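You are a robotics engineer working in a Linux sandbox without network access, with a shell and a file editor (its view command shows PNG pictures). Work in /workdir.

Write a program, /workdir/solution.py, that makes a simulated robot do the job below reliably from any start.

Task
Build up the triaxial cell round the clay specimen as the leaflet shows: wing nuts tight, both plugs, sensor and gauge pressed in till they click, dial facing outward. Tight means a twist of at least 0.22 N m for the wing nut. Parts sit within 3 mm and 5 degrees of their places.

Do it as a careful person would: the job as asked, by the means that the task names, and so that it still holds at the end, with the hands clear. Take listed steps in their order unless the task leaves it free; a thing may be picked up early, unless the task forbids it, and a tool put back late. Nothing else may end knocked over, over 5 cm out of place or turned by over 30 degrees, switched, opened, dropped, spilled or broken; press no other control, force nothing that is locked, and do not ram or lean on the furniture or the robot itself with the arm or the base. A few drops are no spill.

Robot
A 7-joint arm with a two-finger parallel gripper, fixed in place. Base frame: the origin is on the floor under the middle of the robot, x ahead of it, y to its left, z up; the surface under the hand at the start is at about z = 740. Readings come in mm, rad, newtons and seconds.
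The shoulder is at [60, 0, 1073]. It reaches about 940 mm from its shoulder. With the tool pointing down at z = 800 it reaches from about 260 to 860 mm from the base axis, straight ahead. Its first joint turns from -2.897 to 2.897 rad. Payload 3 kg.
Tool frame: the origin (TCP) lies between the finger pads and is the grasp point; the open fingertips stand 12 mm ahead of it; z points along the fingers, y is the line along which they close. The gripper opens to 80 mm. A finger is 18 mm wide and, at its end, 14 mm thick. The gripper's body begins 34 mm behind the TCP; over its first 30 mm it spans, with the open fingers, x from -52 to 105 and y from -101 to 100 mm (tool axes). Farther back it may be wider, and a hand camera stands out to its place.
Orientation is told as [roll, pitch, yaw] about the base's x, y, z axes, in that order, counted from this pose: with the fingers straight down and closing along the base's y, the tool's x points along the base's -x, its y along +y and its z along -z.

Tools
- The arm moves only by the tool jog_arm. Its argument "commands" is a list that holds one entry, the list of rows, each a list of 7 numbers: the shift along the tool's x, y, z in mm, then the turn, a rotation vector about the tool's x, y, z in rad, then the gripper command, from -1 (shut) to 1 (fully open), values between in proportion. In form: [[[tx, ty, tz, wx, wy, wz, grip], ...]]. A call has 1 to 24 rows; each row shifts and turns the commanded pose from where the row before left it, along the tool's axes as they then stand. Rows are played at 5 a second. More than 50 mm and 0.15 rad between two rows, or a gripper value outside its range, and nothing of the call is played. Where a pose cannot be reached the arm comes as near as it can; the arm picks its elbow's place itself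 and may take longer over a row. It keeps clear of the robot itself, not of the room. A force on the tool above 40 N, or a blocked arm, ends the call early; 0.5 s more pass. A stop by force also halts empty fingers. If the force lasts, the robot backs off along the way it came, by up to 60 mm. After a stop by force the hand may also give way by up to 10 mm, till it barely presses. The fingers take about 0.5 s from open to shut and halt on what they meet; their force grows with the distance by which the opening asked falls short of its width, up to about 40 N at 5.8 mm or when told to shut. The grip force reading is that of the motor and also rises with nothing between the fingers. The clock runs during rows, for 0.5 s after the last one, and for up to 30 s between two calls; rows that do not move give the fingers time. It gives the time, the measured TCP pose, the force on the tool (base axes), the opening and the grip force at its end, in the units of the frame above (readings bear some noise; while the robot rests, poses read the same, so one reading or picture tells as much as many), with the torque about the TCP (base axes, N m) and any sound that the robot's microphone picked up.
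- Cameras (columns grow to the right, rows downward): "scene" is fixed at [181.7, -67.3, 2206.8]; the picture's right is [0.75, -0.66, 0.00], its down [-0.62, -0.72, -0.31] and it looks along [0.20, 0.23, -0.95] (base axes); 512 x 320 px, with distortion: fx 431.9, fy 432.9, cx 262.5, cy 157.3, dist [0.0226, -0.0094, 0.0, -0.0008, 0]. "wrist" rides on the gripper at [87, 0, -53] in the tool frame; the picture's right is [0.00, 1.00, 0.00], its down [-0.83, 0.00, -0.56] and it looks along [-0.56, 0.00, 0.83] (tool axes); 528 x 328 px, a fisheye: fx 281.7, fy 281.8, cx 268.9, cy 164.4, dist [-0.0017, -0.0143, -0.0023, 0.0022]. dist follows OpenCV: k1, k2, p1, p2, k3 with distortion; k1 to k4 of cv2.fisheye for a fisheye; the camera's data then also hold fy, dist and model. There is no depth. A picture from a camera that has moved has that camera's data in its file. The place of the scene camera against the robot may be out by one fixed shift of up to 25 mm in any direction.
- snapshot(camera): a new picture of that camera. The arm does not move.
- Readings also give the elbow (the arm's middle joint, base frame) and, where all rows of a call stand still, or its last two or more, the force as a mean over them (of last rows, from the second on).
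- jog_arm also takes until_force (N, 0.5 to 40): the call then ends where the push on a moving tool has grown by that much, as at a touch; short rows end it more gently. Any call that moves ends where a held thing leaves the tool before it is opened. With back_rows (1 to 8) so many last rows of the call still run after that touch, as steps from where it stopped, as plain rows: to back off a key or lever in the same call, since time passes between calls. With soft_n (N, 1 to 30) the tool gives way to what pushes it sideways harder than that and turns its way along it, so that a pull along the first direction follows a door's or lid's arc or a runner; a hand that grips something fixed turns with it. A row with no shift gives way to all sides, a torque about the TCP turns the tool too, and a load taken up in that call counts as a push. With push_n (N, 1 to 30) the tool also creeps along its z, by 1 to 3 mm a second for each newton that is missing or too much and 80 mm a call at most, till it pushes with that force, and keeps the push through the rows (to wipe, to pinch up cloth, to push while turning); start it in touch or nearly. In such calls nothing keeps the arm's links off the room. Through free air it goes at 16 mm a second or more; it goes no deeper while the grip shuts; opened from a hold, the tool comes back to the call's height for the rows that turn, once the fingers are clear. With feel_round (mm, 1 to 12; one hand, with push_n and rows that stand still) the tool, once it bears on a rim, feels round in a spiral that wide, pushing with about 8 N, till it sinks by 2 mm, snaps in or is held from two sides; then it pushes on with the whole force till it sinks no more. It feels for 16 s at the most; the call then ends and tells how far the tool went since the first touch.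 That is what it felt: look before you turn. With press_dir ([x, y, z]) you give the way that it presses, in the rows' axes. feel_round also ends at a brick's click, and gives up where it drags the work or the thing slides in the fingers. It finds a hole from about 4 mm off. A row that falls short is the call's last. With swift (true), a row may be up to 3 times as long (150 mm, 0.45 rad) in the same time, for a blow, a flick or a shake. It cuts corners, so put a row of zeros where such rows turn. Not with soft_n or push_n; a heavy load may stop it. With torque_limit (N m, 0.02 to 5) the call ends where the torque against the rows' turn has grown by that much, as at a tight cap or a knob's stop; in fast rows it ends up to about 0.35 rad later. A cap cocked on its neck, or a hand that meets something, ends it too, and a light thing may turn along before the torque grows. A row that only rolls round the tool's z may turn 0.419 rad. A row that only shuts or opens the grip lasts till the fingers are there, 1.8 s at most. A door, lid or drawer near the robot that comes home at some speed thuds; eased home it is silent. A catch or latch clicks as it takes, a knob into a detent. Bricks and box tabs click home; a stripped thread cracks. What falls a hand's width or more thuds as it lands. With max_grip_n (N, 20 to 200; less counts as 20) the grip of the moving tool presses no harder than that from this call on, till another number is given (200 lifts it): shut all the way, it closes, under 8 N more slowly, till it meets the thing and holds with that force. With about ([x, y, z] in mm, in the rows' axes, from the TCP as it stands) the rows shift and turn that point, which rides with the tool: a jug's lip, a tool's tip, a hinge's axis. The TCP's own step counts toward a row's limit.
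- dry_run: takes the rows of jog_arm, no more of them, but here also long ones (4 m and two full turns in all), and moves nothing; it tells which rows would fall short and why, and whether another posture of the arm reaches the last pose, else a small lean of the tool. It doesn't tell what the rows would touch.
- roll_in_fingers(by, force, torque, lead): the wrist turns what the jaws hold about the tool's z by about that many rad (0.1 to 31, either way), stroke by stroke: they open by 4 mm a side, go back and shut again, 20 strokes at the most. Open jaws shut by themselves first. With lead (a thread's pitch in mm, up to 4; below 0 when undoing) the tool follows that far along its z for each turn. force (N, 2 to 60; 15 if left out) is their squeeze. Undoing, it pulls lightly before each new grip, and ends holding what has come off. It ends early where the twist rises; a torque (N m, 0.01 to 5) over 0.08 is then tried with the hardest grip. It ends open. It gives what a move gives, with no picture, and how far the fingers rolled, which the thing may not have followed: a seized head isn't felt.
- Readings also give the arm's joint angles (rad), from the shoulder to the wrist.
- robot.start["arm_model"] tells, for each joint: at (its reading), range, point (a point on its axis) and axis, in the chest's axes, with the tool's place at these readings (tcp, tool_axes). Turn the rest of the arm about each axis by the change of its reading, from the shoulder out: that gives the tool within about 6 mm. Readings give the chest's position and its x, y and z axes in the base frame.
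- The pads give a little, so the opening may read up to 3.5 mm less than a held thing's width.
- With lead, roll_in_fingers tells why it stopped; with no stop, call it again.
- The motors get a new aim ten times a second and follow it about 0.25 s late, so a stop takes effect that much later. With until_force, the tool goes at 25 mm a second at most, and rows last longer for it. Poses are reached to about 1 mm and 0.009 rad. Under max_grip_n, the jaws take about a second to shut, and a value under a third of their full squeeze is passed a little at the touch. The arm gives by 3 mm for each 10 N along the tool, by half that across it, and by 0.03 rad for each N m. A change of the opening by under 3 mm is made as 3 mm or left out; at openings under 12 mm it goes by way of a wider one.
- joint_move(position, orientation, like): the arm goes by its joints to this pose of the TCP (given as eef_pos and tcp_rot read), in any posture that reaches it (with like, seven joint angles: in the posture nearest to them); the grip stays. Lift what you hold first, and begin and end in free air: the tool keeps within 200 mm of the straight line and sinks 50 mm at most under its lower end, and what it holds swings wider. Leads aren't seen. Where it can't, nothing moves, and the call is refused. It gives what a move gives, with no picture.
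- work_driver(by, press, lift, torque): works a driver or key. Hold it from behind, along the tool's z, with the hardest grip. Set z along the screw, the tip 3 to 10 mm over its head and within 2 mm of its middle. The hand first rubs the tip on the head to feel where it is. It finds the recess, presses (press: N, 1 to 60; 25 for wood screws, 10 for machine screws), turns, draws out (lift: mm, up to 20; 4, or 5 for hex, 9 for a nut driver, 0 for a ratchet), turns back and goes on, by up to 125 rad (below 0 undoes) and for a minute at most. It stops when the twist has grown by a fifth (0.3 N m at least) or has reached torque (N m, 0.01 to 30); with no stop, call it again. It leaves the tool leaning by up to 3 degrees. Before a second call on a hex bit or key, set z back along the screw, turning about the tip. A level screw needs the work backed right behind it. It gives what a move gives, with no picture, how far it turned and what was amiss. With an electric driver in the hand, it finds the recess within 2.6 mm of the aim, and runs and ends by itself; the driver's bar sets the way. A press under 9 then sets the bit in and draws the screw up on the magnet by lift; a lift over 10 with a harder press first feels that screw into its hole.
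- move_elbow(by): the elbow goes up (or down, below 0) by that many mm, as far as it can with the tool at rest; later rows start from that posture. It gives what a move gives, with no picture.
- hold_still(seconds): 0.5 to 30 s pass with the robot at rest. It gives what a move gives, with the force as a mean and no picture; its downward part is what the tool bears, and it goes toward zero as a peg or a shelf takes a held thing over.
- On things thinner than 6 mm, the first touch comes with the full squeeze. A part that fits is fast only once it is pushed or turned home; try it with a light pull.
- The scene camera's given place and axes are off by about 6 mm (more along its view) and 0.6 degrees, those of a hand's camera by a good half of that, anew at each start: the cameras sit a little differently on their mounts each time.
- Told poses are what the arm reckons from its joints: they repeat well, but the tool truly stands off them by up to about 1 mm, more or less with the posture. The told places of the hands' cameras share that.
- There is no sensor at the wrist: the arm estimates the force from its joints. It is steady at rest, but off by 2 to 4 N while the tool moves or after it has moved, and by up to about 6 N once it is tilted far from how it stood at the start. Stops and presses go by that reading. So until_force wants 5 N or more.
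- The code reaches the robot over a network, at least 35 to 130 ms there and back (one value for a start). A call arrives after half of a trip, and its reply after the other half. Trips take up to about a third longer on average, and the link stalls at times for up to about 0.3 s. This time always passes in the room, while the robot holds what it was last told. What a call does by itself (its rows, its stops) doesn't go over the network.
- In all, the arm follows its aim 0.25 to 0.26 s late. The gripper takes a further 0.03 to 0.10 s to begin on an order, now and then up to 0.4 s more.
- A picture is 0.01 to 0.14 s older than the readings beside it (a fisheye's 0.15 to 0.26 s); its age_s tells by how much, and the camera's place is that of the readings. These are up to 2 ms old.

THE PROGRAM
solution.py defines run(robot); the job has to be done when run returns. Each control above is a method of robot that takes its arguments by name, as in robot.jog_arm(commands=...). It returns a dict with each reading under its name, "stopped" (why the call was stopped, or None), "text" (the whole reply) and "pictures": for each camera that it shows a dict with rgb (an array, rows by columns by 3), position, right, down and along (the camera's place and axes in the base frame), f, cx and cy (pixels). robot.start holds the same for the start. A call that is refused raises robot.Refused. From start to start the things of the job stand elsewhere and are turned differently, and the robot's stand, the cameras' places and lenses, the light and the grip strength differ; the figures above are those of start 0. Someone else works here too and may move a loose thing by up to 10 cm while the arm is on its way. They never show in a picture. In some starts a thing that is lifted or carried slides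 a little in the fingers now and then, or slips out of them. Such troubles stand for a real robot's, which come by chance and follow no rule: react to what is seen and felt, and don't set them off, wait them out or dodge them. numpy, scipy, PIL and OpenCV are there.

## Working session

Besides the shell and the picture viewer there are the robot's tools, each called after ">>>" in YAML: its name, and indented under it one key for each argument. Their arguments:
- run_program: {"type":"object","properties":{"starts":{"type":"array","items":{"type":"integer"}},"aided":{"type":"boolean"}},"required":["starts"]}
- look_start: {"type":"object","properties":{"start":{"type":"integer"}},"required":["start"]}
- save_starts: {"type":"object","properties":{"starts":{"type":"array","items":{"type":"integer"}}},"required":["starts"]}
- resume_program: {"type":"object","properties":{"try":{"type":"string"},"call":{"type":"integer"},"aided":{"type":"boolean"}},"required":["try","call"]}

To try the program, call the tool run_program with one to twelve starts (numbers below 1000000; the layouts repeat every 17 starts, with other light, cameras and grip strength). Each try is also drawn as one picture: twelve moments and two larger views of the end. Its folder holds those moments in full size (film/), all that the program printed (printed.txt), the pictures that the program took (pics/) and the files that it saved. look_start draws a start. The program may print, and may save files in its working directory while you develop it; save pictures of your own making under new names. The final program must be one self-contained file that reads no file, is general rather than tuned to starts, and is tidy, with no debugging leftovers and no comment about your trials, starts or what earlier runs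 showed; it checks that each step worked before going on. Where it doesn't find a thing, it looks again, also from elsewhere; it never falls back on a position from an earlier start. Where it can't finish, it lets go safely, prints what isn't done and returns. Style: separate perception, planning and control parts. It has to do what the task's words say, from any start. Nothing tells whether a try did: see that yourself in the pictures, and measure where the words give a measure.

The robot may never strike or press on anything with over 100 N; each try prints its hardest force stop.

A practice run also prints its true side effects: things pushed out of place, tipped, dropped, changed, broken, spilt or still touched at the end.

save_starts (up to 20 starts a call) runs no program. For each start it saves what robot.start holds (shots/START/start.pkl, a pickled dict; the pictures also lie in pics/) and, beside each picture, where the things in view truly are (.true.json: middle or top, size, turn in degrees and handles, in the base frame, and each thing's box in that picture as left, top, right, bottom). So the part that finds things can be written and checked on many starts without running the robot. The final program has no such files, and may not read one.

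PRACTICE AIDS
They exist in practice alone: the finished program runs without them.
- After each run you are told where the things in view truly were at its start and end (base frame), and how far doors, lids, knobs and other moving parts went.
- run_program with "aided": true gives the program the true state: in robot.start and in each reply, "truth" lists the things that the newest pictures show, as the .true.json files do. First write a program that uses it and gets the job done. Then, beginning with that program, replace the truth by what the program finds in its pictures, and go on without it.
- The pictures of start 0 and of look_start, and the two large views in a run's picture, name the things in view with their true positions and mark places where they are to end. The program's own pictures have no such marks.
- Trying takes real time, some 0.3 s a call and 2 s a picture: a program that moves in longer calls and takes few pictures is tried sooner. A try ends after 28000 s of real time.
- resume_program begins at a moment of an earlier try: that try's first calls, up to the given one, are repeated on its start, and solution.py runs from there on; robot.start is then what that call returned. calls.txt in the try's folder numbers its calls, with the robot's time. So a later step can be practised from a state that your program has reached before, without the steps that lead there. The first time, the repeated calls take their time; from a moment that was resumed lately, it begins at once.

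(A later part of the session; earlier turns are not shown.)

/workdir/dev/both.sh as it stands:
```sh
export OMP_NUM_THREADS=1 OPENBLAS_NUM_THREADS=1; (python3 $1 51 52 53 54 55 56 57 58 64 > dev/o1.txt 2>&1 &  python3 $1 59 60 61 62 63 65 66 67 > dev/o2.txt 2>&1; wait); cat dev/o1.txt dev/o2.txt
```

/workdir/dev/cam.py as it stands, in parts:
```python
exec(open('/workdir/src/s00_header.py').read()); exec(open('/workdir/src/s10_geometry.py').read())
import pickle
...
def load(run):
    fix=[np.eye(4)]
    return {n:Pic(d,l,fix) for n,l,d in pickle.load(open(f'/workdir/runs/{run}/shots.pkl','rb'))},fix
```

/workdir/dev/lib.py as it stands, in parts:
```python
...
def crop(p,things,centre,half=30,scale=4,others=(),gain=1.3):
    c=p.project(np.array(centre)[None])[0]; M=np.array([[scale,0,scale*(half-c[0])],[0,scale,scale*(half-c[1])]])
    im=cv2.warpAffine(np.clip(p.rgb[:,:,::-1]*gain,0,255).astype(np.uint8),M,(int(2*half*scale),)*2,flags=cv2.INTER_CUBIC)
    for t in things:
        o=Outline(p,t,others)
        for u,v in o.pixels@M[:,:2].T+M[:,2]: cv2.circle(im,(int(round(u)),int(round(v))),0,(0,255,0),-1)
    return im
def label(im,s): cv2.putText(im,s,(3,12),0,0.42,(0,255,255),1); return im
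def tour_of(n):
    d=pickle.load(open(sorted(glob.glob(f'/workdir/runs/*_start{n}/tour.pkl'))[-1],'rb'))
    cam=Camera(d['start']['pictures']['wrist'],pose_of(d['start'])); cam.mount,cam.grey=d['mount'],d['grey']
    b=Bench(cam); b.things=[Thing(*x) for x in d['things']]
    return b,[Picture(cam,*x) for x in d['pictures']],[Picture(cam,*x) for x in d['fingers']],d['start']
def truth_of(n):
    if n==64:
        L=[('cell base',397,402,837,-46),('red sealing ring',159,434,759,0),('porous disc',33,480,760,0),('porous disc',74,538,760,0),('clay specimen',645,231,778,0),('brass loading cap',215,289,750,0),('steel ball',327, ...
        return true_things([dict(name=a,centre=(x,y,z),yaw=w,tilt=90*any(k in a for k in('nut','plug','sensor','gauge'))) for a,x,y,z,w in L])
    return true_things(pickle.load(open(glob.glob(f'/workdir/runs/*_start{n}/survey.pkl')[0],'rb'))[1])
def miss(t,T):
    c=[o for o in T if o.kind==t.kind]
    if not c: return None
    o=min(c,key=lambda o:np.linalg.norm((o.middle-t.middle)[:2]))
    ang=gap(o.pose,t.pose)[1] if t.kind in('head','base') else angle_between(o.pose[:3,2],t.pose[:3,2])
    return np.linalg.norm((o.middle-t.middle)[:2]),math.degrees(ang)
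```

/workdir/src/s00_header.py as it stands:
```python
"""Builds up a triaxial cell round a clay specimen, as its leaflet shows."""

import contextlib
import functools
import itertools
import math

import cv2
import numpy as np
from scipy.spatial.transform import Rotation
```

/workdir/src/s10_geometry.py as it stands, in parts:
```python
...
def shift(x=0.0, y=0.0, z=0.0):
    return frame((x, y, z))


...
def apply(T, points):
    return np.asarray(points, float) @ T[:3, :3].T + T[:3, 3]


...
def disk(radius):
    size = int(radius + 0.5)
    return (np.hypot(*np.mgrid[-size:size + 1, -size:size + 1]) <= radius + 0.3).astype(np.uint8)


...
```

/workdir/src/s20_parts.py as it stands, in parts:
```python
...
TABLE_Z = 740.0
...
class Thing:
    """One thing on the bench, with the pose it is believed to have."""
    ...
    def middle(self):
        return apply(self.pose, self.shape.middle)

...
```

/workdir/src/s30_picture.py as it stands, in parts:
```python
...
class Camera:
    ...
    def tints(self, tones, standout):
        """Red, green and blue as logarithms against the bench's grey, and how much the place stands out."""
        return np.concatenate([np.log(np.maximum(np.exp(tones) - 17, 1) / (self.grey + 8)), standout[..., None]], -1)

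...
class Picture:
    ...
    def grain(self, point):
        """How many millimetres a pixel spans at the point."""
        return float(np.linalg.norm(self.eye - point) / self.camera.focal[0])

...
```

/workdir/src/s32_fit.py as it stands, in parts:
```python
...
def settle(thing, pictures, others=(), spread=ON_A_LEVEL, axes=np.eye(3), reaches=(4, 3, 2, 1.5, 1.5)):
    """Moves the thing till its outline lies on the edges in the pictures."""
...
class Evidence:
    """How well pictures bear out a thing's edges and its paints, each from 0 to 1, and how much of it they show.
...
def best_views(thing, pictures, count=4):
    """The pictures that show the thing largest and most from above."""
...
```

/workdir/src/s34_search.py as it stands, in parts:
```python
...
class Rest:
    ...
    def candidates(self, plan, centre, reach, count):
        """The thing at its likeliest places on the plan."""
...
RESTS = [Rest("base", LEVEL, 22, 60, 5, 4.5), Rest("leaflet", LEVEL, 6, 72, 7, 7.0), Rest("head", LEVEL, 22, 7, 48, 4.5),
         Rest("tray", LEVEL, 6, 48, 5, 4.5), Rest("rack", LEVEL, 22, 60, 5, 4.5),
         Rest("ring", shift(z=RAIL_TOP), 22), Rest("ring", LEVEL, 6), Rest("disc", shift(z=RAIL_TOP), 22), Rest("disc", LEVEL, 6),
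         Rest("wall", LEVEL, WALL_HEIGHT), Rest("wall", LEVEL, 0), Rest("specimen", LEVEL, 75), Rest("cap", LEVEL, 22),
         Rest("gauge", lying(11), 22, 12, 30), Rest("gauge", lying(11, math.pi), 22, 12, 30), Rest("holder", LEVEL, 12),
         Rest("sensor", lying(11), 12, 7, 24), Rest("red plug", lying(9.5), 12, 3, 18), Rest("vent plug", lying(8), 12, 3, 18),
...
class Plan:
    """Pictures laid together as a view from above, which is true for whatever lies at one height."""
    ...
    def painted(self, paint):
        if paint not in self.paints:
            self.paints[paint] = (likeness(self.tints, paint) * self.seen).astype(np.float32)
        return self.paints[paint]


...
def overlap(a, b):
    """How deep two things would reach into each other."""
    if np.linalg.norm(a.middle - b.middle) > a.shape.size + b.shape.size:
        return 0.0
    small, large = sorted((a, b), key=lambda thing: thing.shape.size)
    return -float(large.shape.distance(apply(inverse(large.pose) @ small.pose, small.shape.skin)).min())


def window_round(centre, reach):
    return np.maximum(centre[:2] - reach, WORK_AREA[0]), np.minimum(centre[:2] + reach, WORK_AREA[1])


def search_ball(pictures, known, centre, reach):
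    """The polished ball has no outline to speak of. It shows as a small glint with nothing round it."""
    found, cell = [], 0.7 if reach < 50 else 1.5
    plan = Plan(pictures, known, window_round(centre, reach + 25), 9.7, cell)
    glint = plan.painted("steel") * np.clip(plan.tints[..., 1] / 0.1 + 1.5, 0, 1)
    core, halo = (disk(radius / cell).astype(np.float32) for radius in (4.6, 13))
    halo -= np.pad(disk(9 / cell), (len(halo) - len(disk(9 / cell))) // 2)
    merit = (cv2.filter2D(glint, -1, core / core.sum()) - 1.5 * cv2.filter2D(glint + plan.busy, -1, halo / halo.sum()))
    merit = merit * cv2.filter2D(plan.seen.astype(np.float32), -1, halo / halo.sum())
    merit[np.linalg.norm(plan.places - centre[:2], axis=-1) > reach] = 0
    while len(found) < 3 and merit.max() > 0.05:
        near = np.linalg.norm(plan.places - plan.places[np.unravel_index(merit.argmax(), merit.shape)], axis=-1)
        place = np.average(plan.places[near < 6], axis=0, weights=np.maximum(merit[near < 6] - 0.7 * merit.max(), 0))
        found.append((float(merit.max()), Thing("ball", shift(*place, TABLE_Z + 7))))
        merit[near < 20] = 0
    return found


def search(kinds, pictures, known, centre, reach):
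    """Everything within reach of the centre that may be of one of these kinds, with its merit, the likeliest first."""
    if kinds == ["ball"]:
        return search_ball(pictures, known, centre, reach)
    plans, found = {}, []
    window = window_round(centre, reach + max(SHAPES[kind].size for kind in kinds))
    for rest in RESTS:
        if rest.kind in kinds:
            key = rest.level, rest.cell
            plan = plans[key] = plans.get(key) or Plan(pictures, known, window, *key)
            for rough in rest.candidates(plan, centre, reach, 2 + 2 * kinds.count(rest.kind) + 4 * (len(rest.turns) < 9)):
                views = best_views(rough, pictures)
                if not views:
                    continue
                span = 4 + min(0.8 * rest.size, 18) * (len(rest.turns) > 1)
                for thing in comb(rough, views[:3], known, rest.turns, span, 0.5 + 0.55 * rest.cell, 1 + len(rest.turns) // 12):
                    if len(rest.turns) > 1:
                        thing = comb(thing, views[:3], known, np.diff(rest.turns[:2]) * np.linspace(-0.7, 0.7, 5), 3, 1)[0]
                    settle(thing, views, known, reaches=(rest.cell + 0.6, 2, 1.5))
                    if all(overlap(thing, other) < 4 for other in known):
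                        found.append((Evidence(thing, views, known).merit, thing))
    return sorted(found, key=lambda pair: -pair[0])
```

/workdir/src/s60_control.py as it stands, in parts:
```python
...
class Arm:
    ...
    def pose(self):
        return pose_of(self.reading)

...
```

```bash
cd /workdir; python3 dev/sheet.py 2>&1 | tail -2; cat dev/sheet.py; python3 -c "
import cv2,numpy as np
ims=[cv2.resize(cv2.imread(f'runs/003_start0/L{i}.png'),(528,328),interpolation=cv2.INTER_AREA) for i in range(9)]
cv2.imwrite('dev/a.png',np.vstack([np.hstack(ims[i:i+3]) for i in (0,3,6)]))"
```

```text
                            ~^^^
IndexError: list index out of range
import cv2,numpy as np,sys,os
def sheet(paths,out,cols=3,scale=1.0,crop=None):
    ims=[]
    for p in paths:
        im=cv2.imread(p) if isinstance(p,str) else p
        if crop: im=im[crop[1]:crop[3],crop[0]:crop[2]]
        im=cv2.resize(im,None,fx=scale,fy=scale,interpolation=cv2.INTER_CUBIC)
        if isinstance(p,str): cv2.putText(im,os.path.basename(p)[:-4],(5,16),0,0.55,(0,255,255),1)
        ims.append(im)
    h=max(i.shape[0] for i in ims); w=max(i.shape[1] for i in ims)
    ims=[cv2.copyMakeBorder(i,0,h-i.shape[0],0,w-i.shape[1],0) for i in ims]
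    while len(ims)%cols: ims.append(ims[0]*0)
    cv2.imwrite(out,np.vstack([np.hstack(ims[k:k+cols]) for k in range(0,len(ims),cols)]))
if __name__=='__main__':
    a=sys.argv; sheet(a[5:],a[1],int(a[2]),float(a[3]),None if a[4]=='-' else [int(x) for x in a[4].split(',')])
```

View /workdir/dev/a.png

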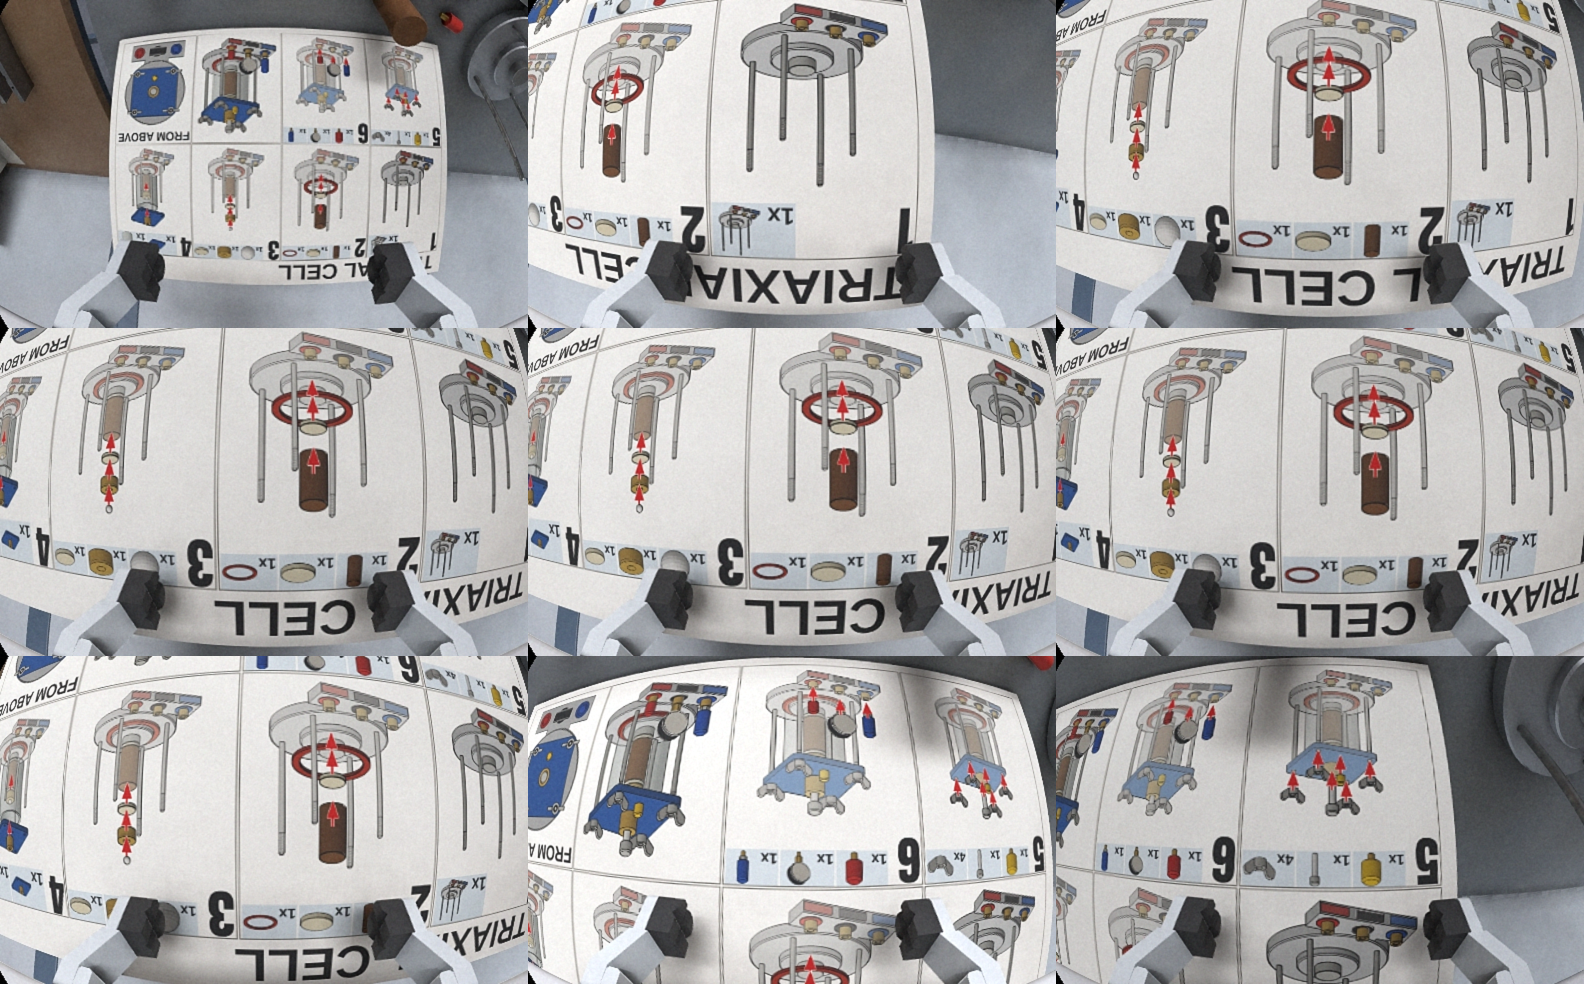

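```bash
cd /workdir; cat > dev/v13.py <<'EOF'
exec(open('/workdir/dev/lib.py').read())
for n in map(int,sys.argv[1:]):
    b,P,F,start=tour_of(n); T=truth_of(n); K=[Thing(*x) for x in pickle.load(open(f'/workdir/dev/found{n}.pkl','rb'))]; K=[k for k in K if k.kind!='ball']
    f=search_ball(P,K,K[0].pose[:3,3],700); tb=[t for t in T if t.kind=='ball'][0]
    print(n,' '.join(f'{e:.2f}/{np.linalg.norm((t.middle-tb.middle)[:2]):.1f}' for e,t in f), 'grain',round(best_views(tb,P)[0].grain(tb.middle),2))
EOF
python3 - <<'EOF'
import re
s=open('/workdir/src/s34_search.py').read()
a=s.index('def search_ball'); b=s.index('def search(kinds')
new='''def search_ball(pictures, known, centre, reach):
    """The polished ball has no outline to speak of. It shows as a small, sharp glint with little round it."""
    found, cell = [], 0.7 if reach < 50 else 1.5
    plan = Plan(pictures, known, window_round(centre, reach + 25), 9.7, cell)

    def mean(layer, radius, hole=0.0):
        kernel = disk(radius / cell).astype(np.float32)
        if hole:
            kernel -= np.pad(disk(hole / cell), (len(kernel) - len(disk(hole / cell))) // 2)
        return cv2.filter2D(layer.astype(np.float32), -1, kernel / kernel.sum())

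    glint = plan.painted("steel") * np.clip(plan.tints[..., 1] / 0.1 + 1.5, 0, 1)
    core = mean(glint, 4.6)
    merit = (np.sqrt(np.maximum(core * mean(plan.busy, 7), 0)) - mean(glint + plan.busy, 14, 10)) * mean(plan.seen, 11) ** 3
    merit[np.linalg.norm(plan.places - centre[:2], axis=-1) > reach] = 0
    while len(found) < 3 and merit.max() > 0.05:
        near = np.linalg.norm(plan.places - plan.places[np.unravel_index(merit.argmax(), merit.shape)], axis=-1)
        place = np.average(plan.places[near < 6], axis=0, weights=np.maximum(core[near < 6] - 0.7 * core[near < 6].max(), 0))
        found.append((float(merit.max()), Thing("ball", shift(*place, TABLE_Z + 7))))
        merit[near < 20] = 0
    return found


'''
open('/workdir/src/s34_search.py','w').write(s[:a]+new+s[b:])
EOF
time bash dev/both.sh dev/v13.py
```

```text
51 0.36/1.2 0.17/453.5 0.14/767.8 grain 0.63
52 0.30/2.1 0.18/426.1 0.16/407.2 grain 0.61
53 0.49/1.4 0.28/223.7 0.21/946.6 grain 0.65
54 0.16/126.5 0.15/1.5 0.13/254.7 grain 0.59
55 0.37/0.5 0.26/1084.8 0.21/711.7 grain 0.63
56 0.38/0.3 0.19/208.2 0.19/318.0 grain 0.68
57 0.21/0.3 0.15/183.7 0.15/155.7 grain 0.62
58 0.42/1.6 0.21/816.1 0.18/699.3 grain 0.64
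64 0.45/0.6 0.22/366.4 0.18/43.0 grain 0.62
59 0.24/0.4 0.11/170.6 0.08/152.2 grain 0.61
60 0.40/1.7 0.28/127.8 0.23/511.3 grain 0.74
61 0.38/2.2 0.21/244.7 0.21/453.8 grain 0.68
62 0.45/1.4 0.16/716.2 0.13/924.1 grain 0.62
63 0.47/2.0 0.19/534.7 0.18/880.5 grain 0.65
65 0.23/0.5 0.20/152.2 0.19/647.5 grain 0.57
66 0.42/1.4 0.13/384.8 0.13/448.1 grain 0.68
67 0.38/0.9 0.15/323.3 0.15/319.7 grain 0.7
real	0m9.237s
user	0m16.724s
sys	0m0.747s
```

```bash
cd /workdir; cat > dev/v12.py <<'EOF'
exec(open('/workdir/dev/lib.py').read())
ims=[]
for n in (54,57,65,59,53,60,55,52):
    b,P,F,start=tour_of(n); T=truth_of(n); K=[Thing(*x) for x in pickle.load(open(f'/workdir/dev/found{n}.pkl','rb'))]; K=[k for k in K if k.kind!='ball']
    f=search_ball(P,K,K[0].pose[:3,3],700); tb=[t for t in T if t.kind=='ball'][0]
    for e,t in f[:3]:
        for p in (best_views(t,P)*2)[:2]:
            h=30/p.grain(t.middle); ims.append(label(crop(p,[],t.middle,half=h,scale=60.01/h),f'{n} {e:.2f} {p.grain(t.middle):.2f}'+'*'*int(np.linalg.norm(t.middle-tb.middle)<5))[:120,:120])
    while len(ims)%6: ims.append(ims[0]*0)
cv2.imwrite('dev/a.png',np.vstack([np.hstack(ims[i:i+12]) for i in range(0,len(ims),12)]))
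EOF
python3 dev/v12.py; (bash dev/both.sh dev/v9.py > dev/v9.out 2>&1 &)
```

```text
(no output)
```

View /workdir/dev/a.png

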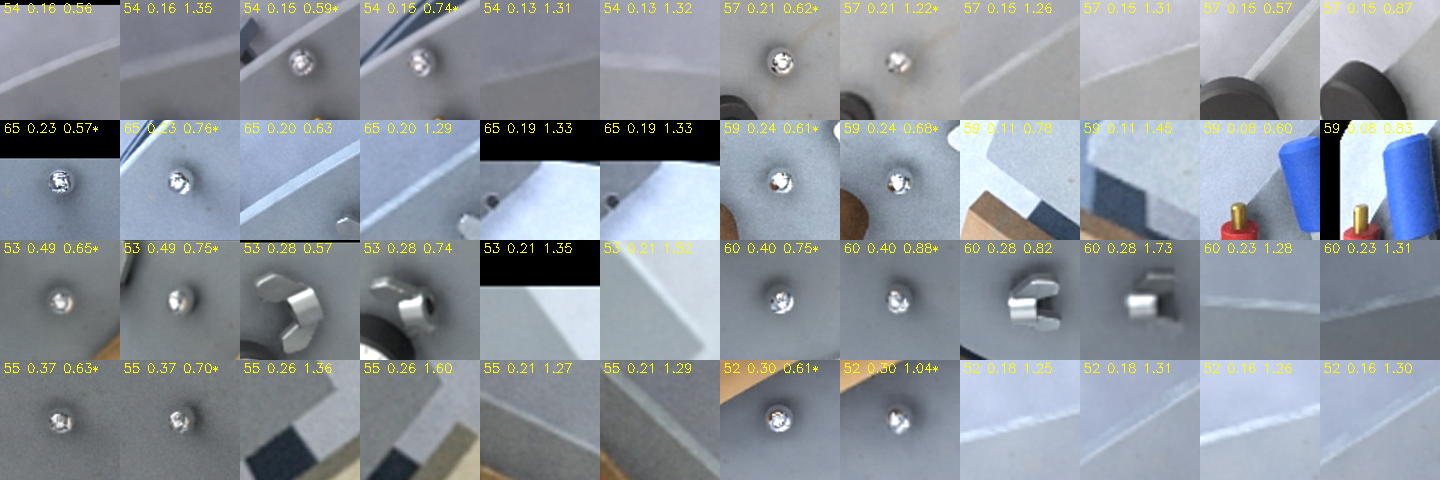

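```bash
cd /workdir; python3 - <<'EOF'
s=open('/workdir/src/s34_search.py').read()
old=s[s.index("    core = mean(glint, 4.6)"):s.index("    merit[np.linalg.norm(plan.places - centre[:2], axis=-1) > reach] = 0")]
new='''    core = mean(glint, 4.6)
    roundness = mean(plan.busy, 7) - np.hypot(*(mean(layer, 7) for layer in plan.edges))
    merit = np.sqrt(np.maximum(core * roundness, 0)) * np.exp(-2 * mean(plan.busy, 14, 10)) * mean(plan.seen, 11) ** 3
'''
open('/workdir/src/s34_search.py','w').write(s.replace(old,new))
EOF
OMP_NUM_THREADS=1 python3 dev/v13.py $(seq 51 67)
```

```text
51 0.30/1.2 0.24/767.8 0.21/547.9 grain 0.63
52 0.31/2.1 0.22/951.7 0.18/794.0 grain 0.61
53 0.38/1.4 0.24/985.9 0.24/224.2 grain 0.65
54 0.23/1.5 0.17/662.2 0.16/673.7 grain 0.59
55 0.34/0.5 0.31/1084.8 0.18/850.6 grain 0.63
56 0.29/0.3 0.19/672.6 0.18/523.5 grain 0.68
57 0.28/830.1 0.22/0.3 0.17/395.1 grain 0.62
58 0.35/1.6 0.28/815.2 0.21/1021.6 grain 0.64
59 0.25/0.4 0.16/803.6 0.16/113.5 grain 0.61
60 0.30/129.0 0.29/1.7 0.18/372.2 grain 0.74
61 0.30/2.2 0.20/1028.2 0.19/581.4 grain 0.68
62 0.35/1.4 0.20/258.3 0.19/410.0 grain 0.62
63 0.41/2.0 0.24/1101.8 0.19/167.6 grain 0.65
64 0.38/0.6 0.16/455.4 0.16/244.4 grain 0.62
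65 0.23/783.2 0.23/0.5 0.21/156.5 grain 0.57
66 0.36/1.4 0.21/119.9 0.17/203.4 grain 0.68
67 0.33/0.9 0.22/621.1 0.16/757.4 grain 0.7
```

```bash
cd /workdir; python3 - <<'EOF'
s=open('/workdir/src/s34_search.py').read()
old="    merit[np.linalg.norm(plan.places - centre[:2], axis=-1) > reach] = 0\n"
new='''    merit *= np.linalg.norm(plan.places - centre[:2], axis=-1) < reach
    merit /= 1 + (np.maximum(outside(known, plan.places), 0) / 150) ** 2
'''
s=s.replace(old,new)
s=s.replace('''def window_round(''','''def outside(things, places):
    """How far the places lie outside the part of the bench that the things take up."""
    feet = [apply(thing.pose, thing.shape.skin) for thing in things]
    sides = ConvexHull(np.vstack([foot[foot[:, 2] < TABLE_Z + 25, :2] for foot in feet])).equations
    return functools.reduce(np.maximum, (places[..., :2] @ side[:2] + side[2] for side in sides))


def window_round(''')
open('/workdir/src/s34_search.py','w').write(s)
s=open('/workdir/src/s00_header.py').read()
s=s.replace("from scipy.spatial.transform","from scipy.spatial import ConvexHull\nfrom scipy.spatial.transform")
open('/workdir/src/s00_header.py','w').write(s)
EOF
OMP_NUM_THREADS=1 python3 dev/v13.py $(seq 51 67)
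```

```text
51 0.30/1.2 0.17/547.9 0.13/295.3 grain 0.63
52 0.31/2.1 0.18/794.0 0.16/791.0 grain 0.61
53 0.38/1.4 0.24/224.2 0.21/203.8 grain 0.65
54 0.22/1.5 0.13/639.9 0.13/73.6 grain 0.59
55 0.32/0.5 0.16/293.8 0.15/250.2 grain 0.63
56 0.29/0.3 0.14/441.4 0.12/47.6 grain 0.68
57 0.22/0.3 0.14/395.1 0.11/830.1 grain 0.62
58 0.35/1.6 0.13/848.8 0.12/823.5 grain 0.64
59 0.25/0.4 0.14/113.5 0.14/803.6 grain 0.61
60 0.30/129.0 0.29/1.7 0.14/336.1 grain 0.74
61 0.30/2.2 0.18/581.4 0.13/207.0 grain 0.68
62 0.35/1.4 0.20/258.3 0.14/271.1 grain 0.62
63 0.41/2.0 0.11/167.6 0.10/882.7 grain 0.65
64 0.38/0.6 0.15/244.4 0.13/427.5 grain 0.62
65 0.23/0.5 0.21/156.5 0.18/189.4 grain 0.57
66 0.32/1.4 0.17/203.4 0.17/236.5 grain 0.68
67 0.33/0.9 0.13/349.3 0.12/621.1 grain 0.7
```

```bash
cd /workdir; sleep 200; cat dev/v9.out; cat dev/o1.txt dev/o2.txt
```

```text
59 41  red  48 vent 41 hold 37 sens 36[X 1mm 90d] (sens 36) (vent 28) gaug 18~17 (gaug 13) nut 37 nut 35 nut 34 nut 32 wall 16 (wall 16) ram 25 ball 24/0.4
60 40  gaug 56 vent 51 red  48 sens 44 (vent 32) (gaug 32) (red  30) nut 44 nut 44 nut 43 nut 42 wall 24 (wall 24) ram 39 ball 40/1.7 (ball 28)
61 30  vent 49 gaug 47 sens 46 red  34 (gaug 30) nut 39 nut 38 nut 35 nut 23 (nut 20) wall 11 ram 30 ball 38/2.2 (ball 21)
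62 30  vent 43 red  38 sens 36 gaug 26~9 (vent 22) (gaug 20) (red  20) nut 46 nut 42 nut 26 nut 13[X 83mm 52d] (nut 12) wall 11 ram 29 ball 45/1.4
63 28  gaug 45 red  33 vent 30 (gaug 27) sens 26 (vent 19) (red  18) (sens 15) nut 38 nut 29 nut 26 nut 24 (nut 18) wall 8 ram 20 ball 47/2.0
65 28  vent 51 gaug 41 red  34 sens 30 (gaug 30) nut 35 nut 35 nut 34 nut 30 wall 18 ram 29 ball 23/0.5 (ball 20)
66 27  gaug 43 red  37 sens 32 (red  31) (gaug 28) vent 23 (sens 16) (vent 13) nut 45 nut 34 nut 30 nut 10[X 8mm 177d] wall 8 ram 18 ball 42/1.4
67 30  gaug 54 (disc 45) vent 45 sens 43 red  35 (gaug 35) (vent 26) nut 44 nut 39 nut 37 nut 35 wall 20 (nut 19) ram 27 (ram 16) ball 38/0.9
```

```bash
cd /workdir; sleep 20; cat dev/o1.txt; ps aux | grep v9 | head
```

```text
51 37  vent 48 red  46 gaug 41 sens 37 (gaug 34) nut 40 nut 38 nut 35 nut 23 wall 15 ram 32 ball 36/1.2
52 39  gaug 51 red  48 vent 40 sens 39 (gaug 33) (vent 27) nut 48 nut 38 nut 37 wall 21 nut 20 (nut 18) ram 31 ball 30/2.1 (ball 18)
53 31  gaug 48[X 1mm 177d] sens 46 red  39 (gaug 37) vent 37 (vent 24) nut 45 nut 35 nut 29 nut 20~19 (nut 19) wall 17 ram 25 ball 49/1.4
54 31  vent 46 sens 45 red  45 gaug 45 (red  44) (gaug 32) nut 43 nut 42 nut 35 nut 32 wall 17 ram 22 ball 16[X 126mm 0d]/126.5 (ball 15)
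55 28  gaug 46 red  45 vent 39 sens 31 (gaug 27) (vent 27) nut 35 nut 30 nut 28 nut 26 (nut 17) wall 14 ram 27 ball 37/0.5 (ball 26)
56 28  gaug 51 vent 44 red  41 sens 37 (gaug 28) (sens 19) nut 47 nut 43 nut 30 nut 24 wall 22 ram 39 ball 38/0.3
57 29  gaug 54 vent 53 red  49 (red  49) sens 43 (vent 35) (gaug 32) nut 40 nut 40 nut 33 nut 31[X 1mm 8d]~8 wall 20 ram 43 ball 21/0.3 (ball 15)
58 29  gaug 43 red  36 sens 36 vent 33 (gaug 25) (vent 24) (sens 19) nut 42 nut 38 nut 35 nut 27 wall 11 ram 33 ball 42/1.6
64 28  sens 62 red  50 gaug 48 vent 34 (gaug 33) (vent 19) nut 40 nut 36 nut 34 nut 29 wall 19 (nut 15) ram 30 ball 45/0.6
agent     4783  0.0  0.0   4320  2664 ?        S    00:52   0:00 grep v9
```

```bash
cd /workdir; cat > dev/v14.py <<'EOF'
exec(open('/workdir/dev/lib.py').read())
ims=[]
for n,kind in ((62,'nut'),(66,'nut'),(59,'sensor'),(57,'nut'),(53,'gauge')):
    b,P,F,start=tour_of(n); T=truth_of(n); K=[Thing(*x) for x in pickle.load(open(f'/workdir/dev/found{n}.pkl','rb'))]
    ts=[t for t in T if t.kind==kind]
    t=max(ts,key=lambda t:(lambda m:m[0]+m[1])(miss(t,K)))
    k=min([k for k in K if k.kind==kind],key=lambda k:np.linalg.norm(k.middle-t.middle))
    print(n,kind,t.middle,k.middle,t.pose[:3,2],k.pose[:3,2])
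    for p in (best_views(t,P)*2)[:3]:
        h=50/p.grain(t.middle); ims.append(label(crop(p,[],t.middle,half=h,scale=125.01/h),f'{n} {p.grain(t.middle):.2f}')[:250,:250])
        ims.append(crop(p,[k],t.middle,half=h,scale=125.01/h)[:250,:250])
cv2.imwrite('dev/a.png',np.vstack([np.hstack(ims[i:i+6]) for i in range(0,len(ims),6)]))
EOF
python3 dev/v14.py
```

```text
62 nut [ 340. -428.  749.] [ 342.89 -345.5   749.5 ] [ 0.98 -0.17  0.  ] [ 0.48 -0.88  0.  ]
66 nut [547.  64. 749.] [651.81 -36.89 749.5 ] [-0.84 -0.54  0.  ] [-0.08  1.   -0.  ]
59 sensor [622. -20. 751.] [620.86 -20.29 751.  ] [-0.19  0.98  0.  ] [-0.98 -0.19 -0.  ]
57 nut [ 788. -170.  749.] [ 789.19 -170.78  749.15] [-1.    0.02  0.  ] [-0.99 -0.02 -0.13]
53 gauge [530. -37. 751.] [529.93 -37.69 751.  ] [ 0.41 -0.91  0.  ] [-0.45  0.89 -0.  ]
```

View /workdir/dev/a.png

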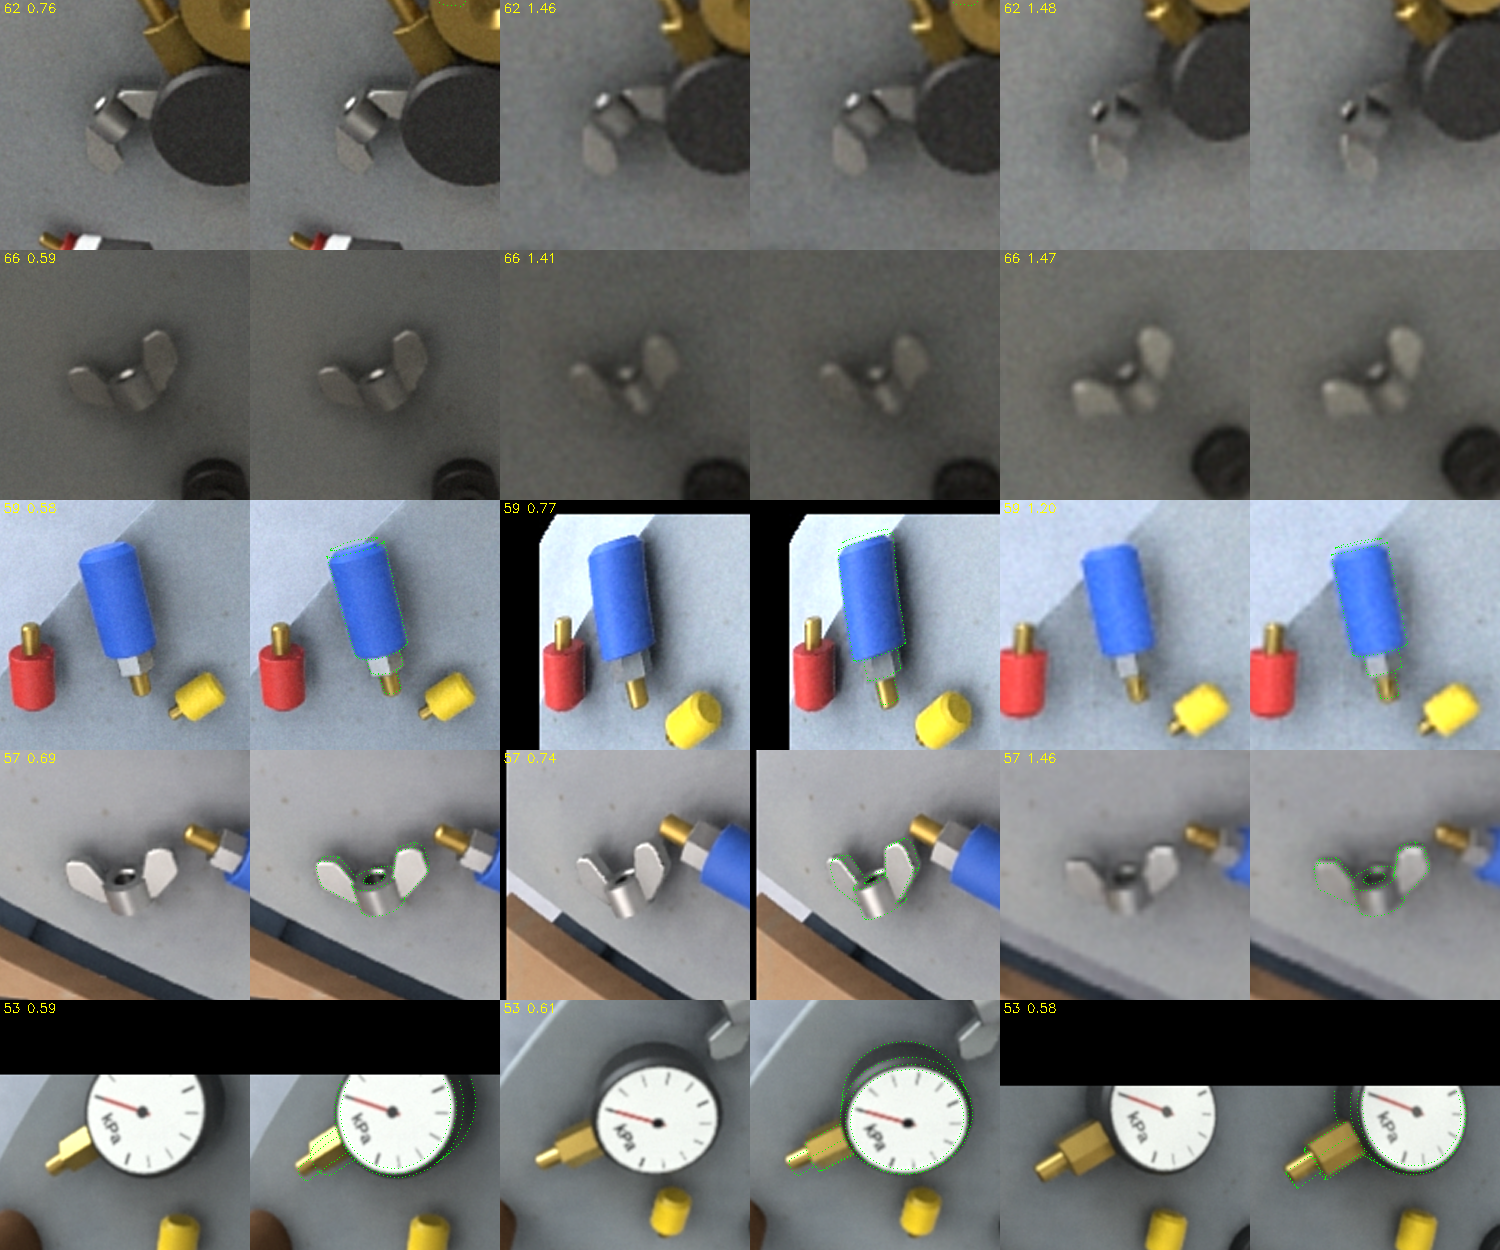

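```bash
cd /workdir; cat > dev/v15.py <<'EOF'
exec(open('/workdir/dev/lib.py').read())
for n in (66,62):
    b,P,F,start=tour_of(n); T=truth_of(n); K=[Thing(*x) for x in pickle.load(open(f'/workdir/dev/found{n}.pkl','rb'))]
    print('true',[t.middle[:2] for t in T if t.kind=='nut']); print('found',[t.middle[:2] for t in K if t.kind=='nut'])
    known=[k for k in K if k.kind not in('nut','ram','ball','wall')]
    for t in T:
        if t.kind=='nut':
            V=best_views(t,P); settle(t,V,known); e=Evidence(t,V,known); print(t.middle,round(e.merit,2),round(e.edges,2),round(e.paint,2),round(e.seen,2),[round(p.grain(t.middle),2) for p in V], [round(overlap(t,o),1) for o in known if overlap(t,o)>0])
    rest=[r for r in RESTS if r.kind=='nut'][0]
    plan=Plan(P,known,window_round(K[0].pose[:3,3],730),rest.level,rest.cell)
    print([np.round(c.middle[:2]) for c in rest.candidates(plan,K[0].pose[:3,3],700,14)])
    print([(round(m,2),np.round(t.middle[:2])) for m,t in search(['nut']*4,P,known,K[0].pose[:3,3],700)])
EOF
python3 dev/v15.py
```

```text
true [array([430., 257.]), array([695., 248.]), array([652., -37.]), array([547.,  64.])]
found [array([695.24, 249.17]), array([651.81, -36.89]), array([429.96, 258.14]), array([426.94, 250.  ])]
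[430.35 258.2  749.  ] 0.3 0.31 0.96 4.0 [0.63, 0.87, 1.35, 1.39] []
[695.45 249.29 749.  ] 0.45 0.48 0.91 4.0 [0.66, 1.34, 1.44, 1.46] []
[651.79 -36.91 749.  ] 0.34 0.34 0.96 4.0 [0.62, 1.24, 1.26, 0.89] []
[547.65  64.48 749.  ] 0.16 0.17 0.97 4.0 [0.59, 1.41, 1.47, 1.51] []
[array([697., 252.]), array([651., -38.]), array([430., 260.]), array([207., 941.]), array([831., -96.]), array([910., -19.]), array([-66., 675.]), array([145., 884.]), array([ 56., 797.]), array([548.,  68.]), array([793., -40.]), array([  1., 754.]), array([159., 915.]), array([-45., 696.])]
[(np.float64(0.45), array([695., 249.])), (np.float64(0.34), array([652., -37.])), (np.float64(0.3), array([430., 258.])), (np.float64(0.14), array([699., 241.])), (np.float64(0.11), array([685., 248.])), (np.float64(0.1), array([420., 259.])), (np.float64(0.1), array([427., 250.])), (np.float64(0.09), array([658., -30.])), (np.float64(0.07), array([639., -29.])), (np.float64(0.06), array([813., -98.])), (np.float64(0.04), array([ 818., -102.])), (np.float64(0.04), array([825., -95.])), (np.float64(0.03), array([198., 948.])), (np.float64(0.02), array([191., 935.])), (np.float64(0.02), array([213., 962.])), (np.float64(0.02), array([131., 882.])), (np.float64(0.01), array([902., -19.])), (np.float64(0.01), array([-15., 768.])), (np.float64(0.01), array([ 72., 775.])), (np.float64(0.01), array([-83., 656.])), (np.float64(0.01), array([927.,   2.])), (np.float64(0.01), array([167., 876.])), (np.float64(0.01), array([-90., 655.])), (np.float64(0.01), array([ 59., 810.])), (np.float64(0.01), array([-24., 777.])), (np.float64(0.01), array([ 76., 817.])), (np.float64(0.01), array([-85., 656.])), (np.float64(0.0), array([926., -37.])), (np.float64(0.0), array([128., 888.])), (np.float64(0.0), array([ 20., 736.]))]
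true [array([ 550., -374.]), array([ 605., -321.]), array([ 340., -428.]), array([ 594., -568.])]
found [array([ 549.76, -375.28]), array([ 604.42, -322.46]), array([ 594.16, -569.24]), array([ 342.89, -345.5 ])]
[ 549.97 -375.38  749.  ] 0.45 0.47 0.95 4.0 [0.59, 0.81, 1.26, 1.34] []
[ 604.78 -322.48  749.  ] 0.41 0.42 0.96 4.0 [0.64, 1.29, 1.32, 1.46] []
[ 339.71 -428.19  749.  ] 0.08 0.08 0.97 3.34 [0.76, 1.46, 1.48, 1.58] [4.3]
[ 593.79 -569.12  749.  ] 0.25 0.25 0.97 4.0 [0.65, 1.55, 1.07, 1.6] []
[array([ 553., -375.]), array([ 608., -322.]), array([ 339., -426.]), array([ 589., -560.]), array([872., 498.]), array([486., 527.]), array([ 375., -320.]), array([745., 527.]), array([ 61., 263.]), array([922., 417.]), array([704., 525.]), array([582., 525.]), array([138., 246.]), array([522., 527.])]
[(np.float64(0.46), array([ 550., -375.])), (np.float64(0.42), array([ 604., -322.])), (np.float64(0.26), array([ 594., -569.])), (np.float64(0.13), array([ 343., -345.])), (np.float64(0.12), array([ 595., -322.])), (np.float64(0.11), array([ 530., -373.])), (np.float64(0.1), array([ 601., -314.])), (np.float64(0.09), array([ 549., -363.])), (np.float64(0.09), array([ 346., -347.])), (np.float64(0.08), array([ 592., -565.])), (np.float64(0.05), array([ 584., -570.])), (np.float64(0.05), array([ 373., -337.])), (np.float64(0.03), array([134., 254.])), (np.float64(0.03), array([887., 501.])), (np.float64(0.02), array([139., 254.])), (np.float64(0.02), array([493., 536.])), (np.float64(0.02), array([119., 255.])), (np.float64(0.02), array([876., 523.])), (np.float64(0.02), array([716., 526.])), (np.float64(0.01), array([693., 523.])), (np.float64(0.01), array([697., 528.])), (np.float64(0.01), array([569., 524.])), (np.float64(0.01), array([595., 518.])), (np.float64(0.01), array([870.,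 522.])), (np.float64(0.01), array([489., 548.])), (np.float64(0.0), array([588., 527.])), (np.float64(0.0), array([498., 546.]))]
```

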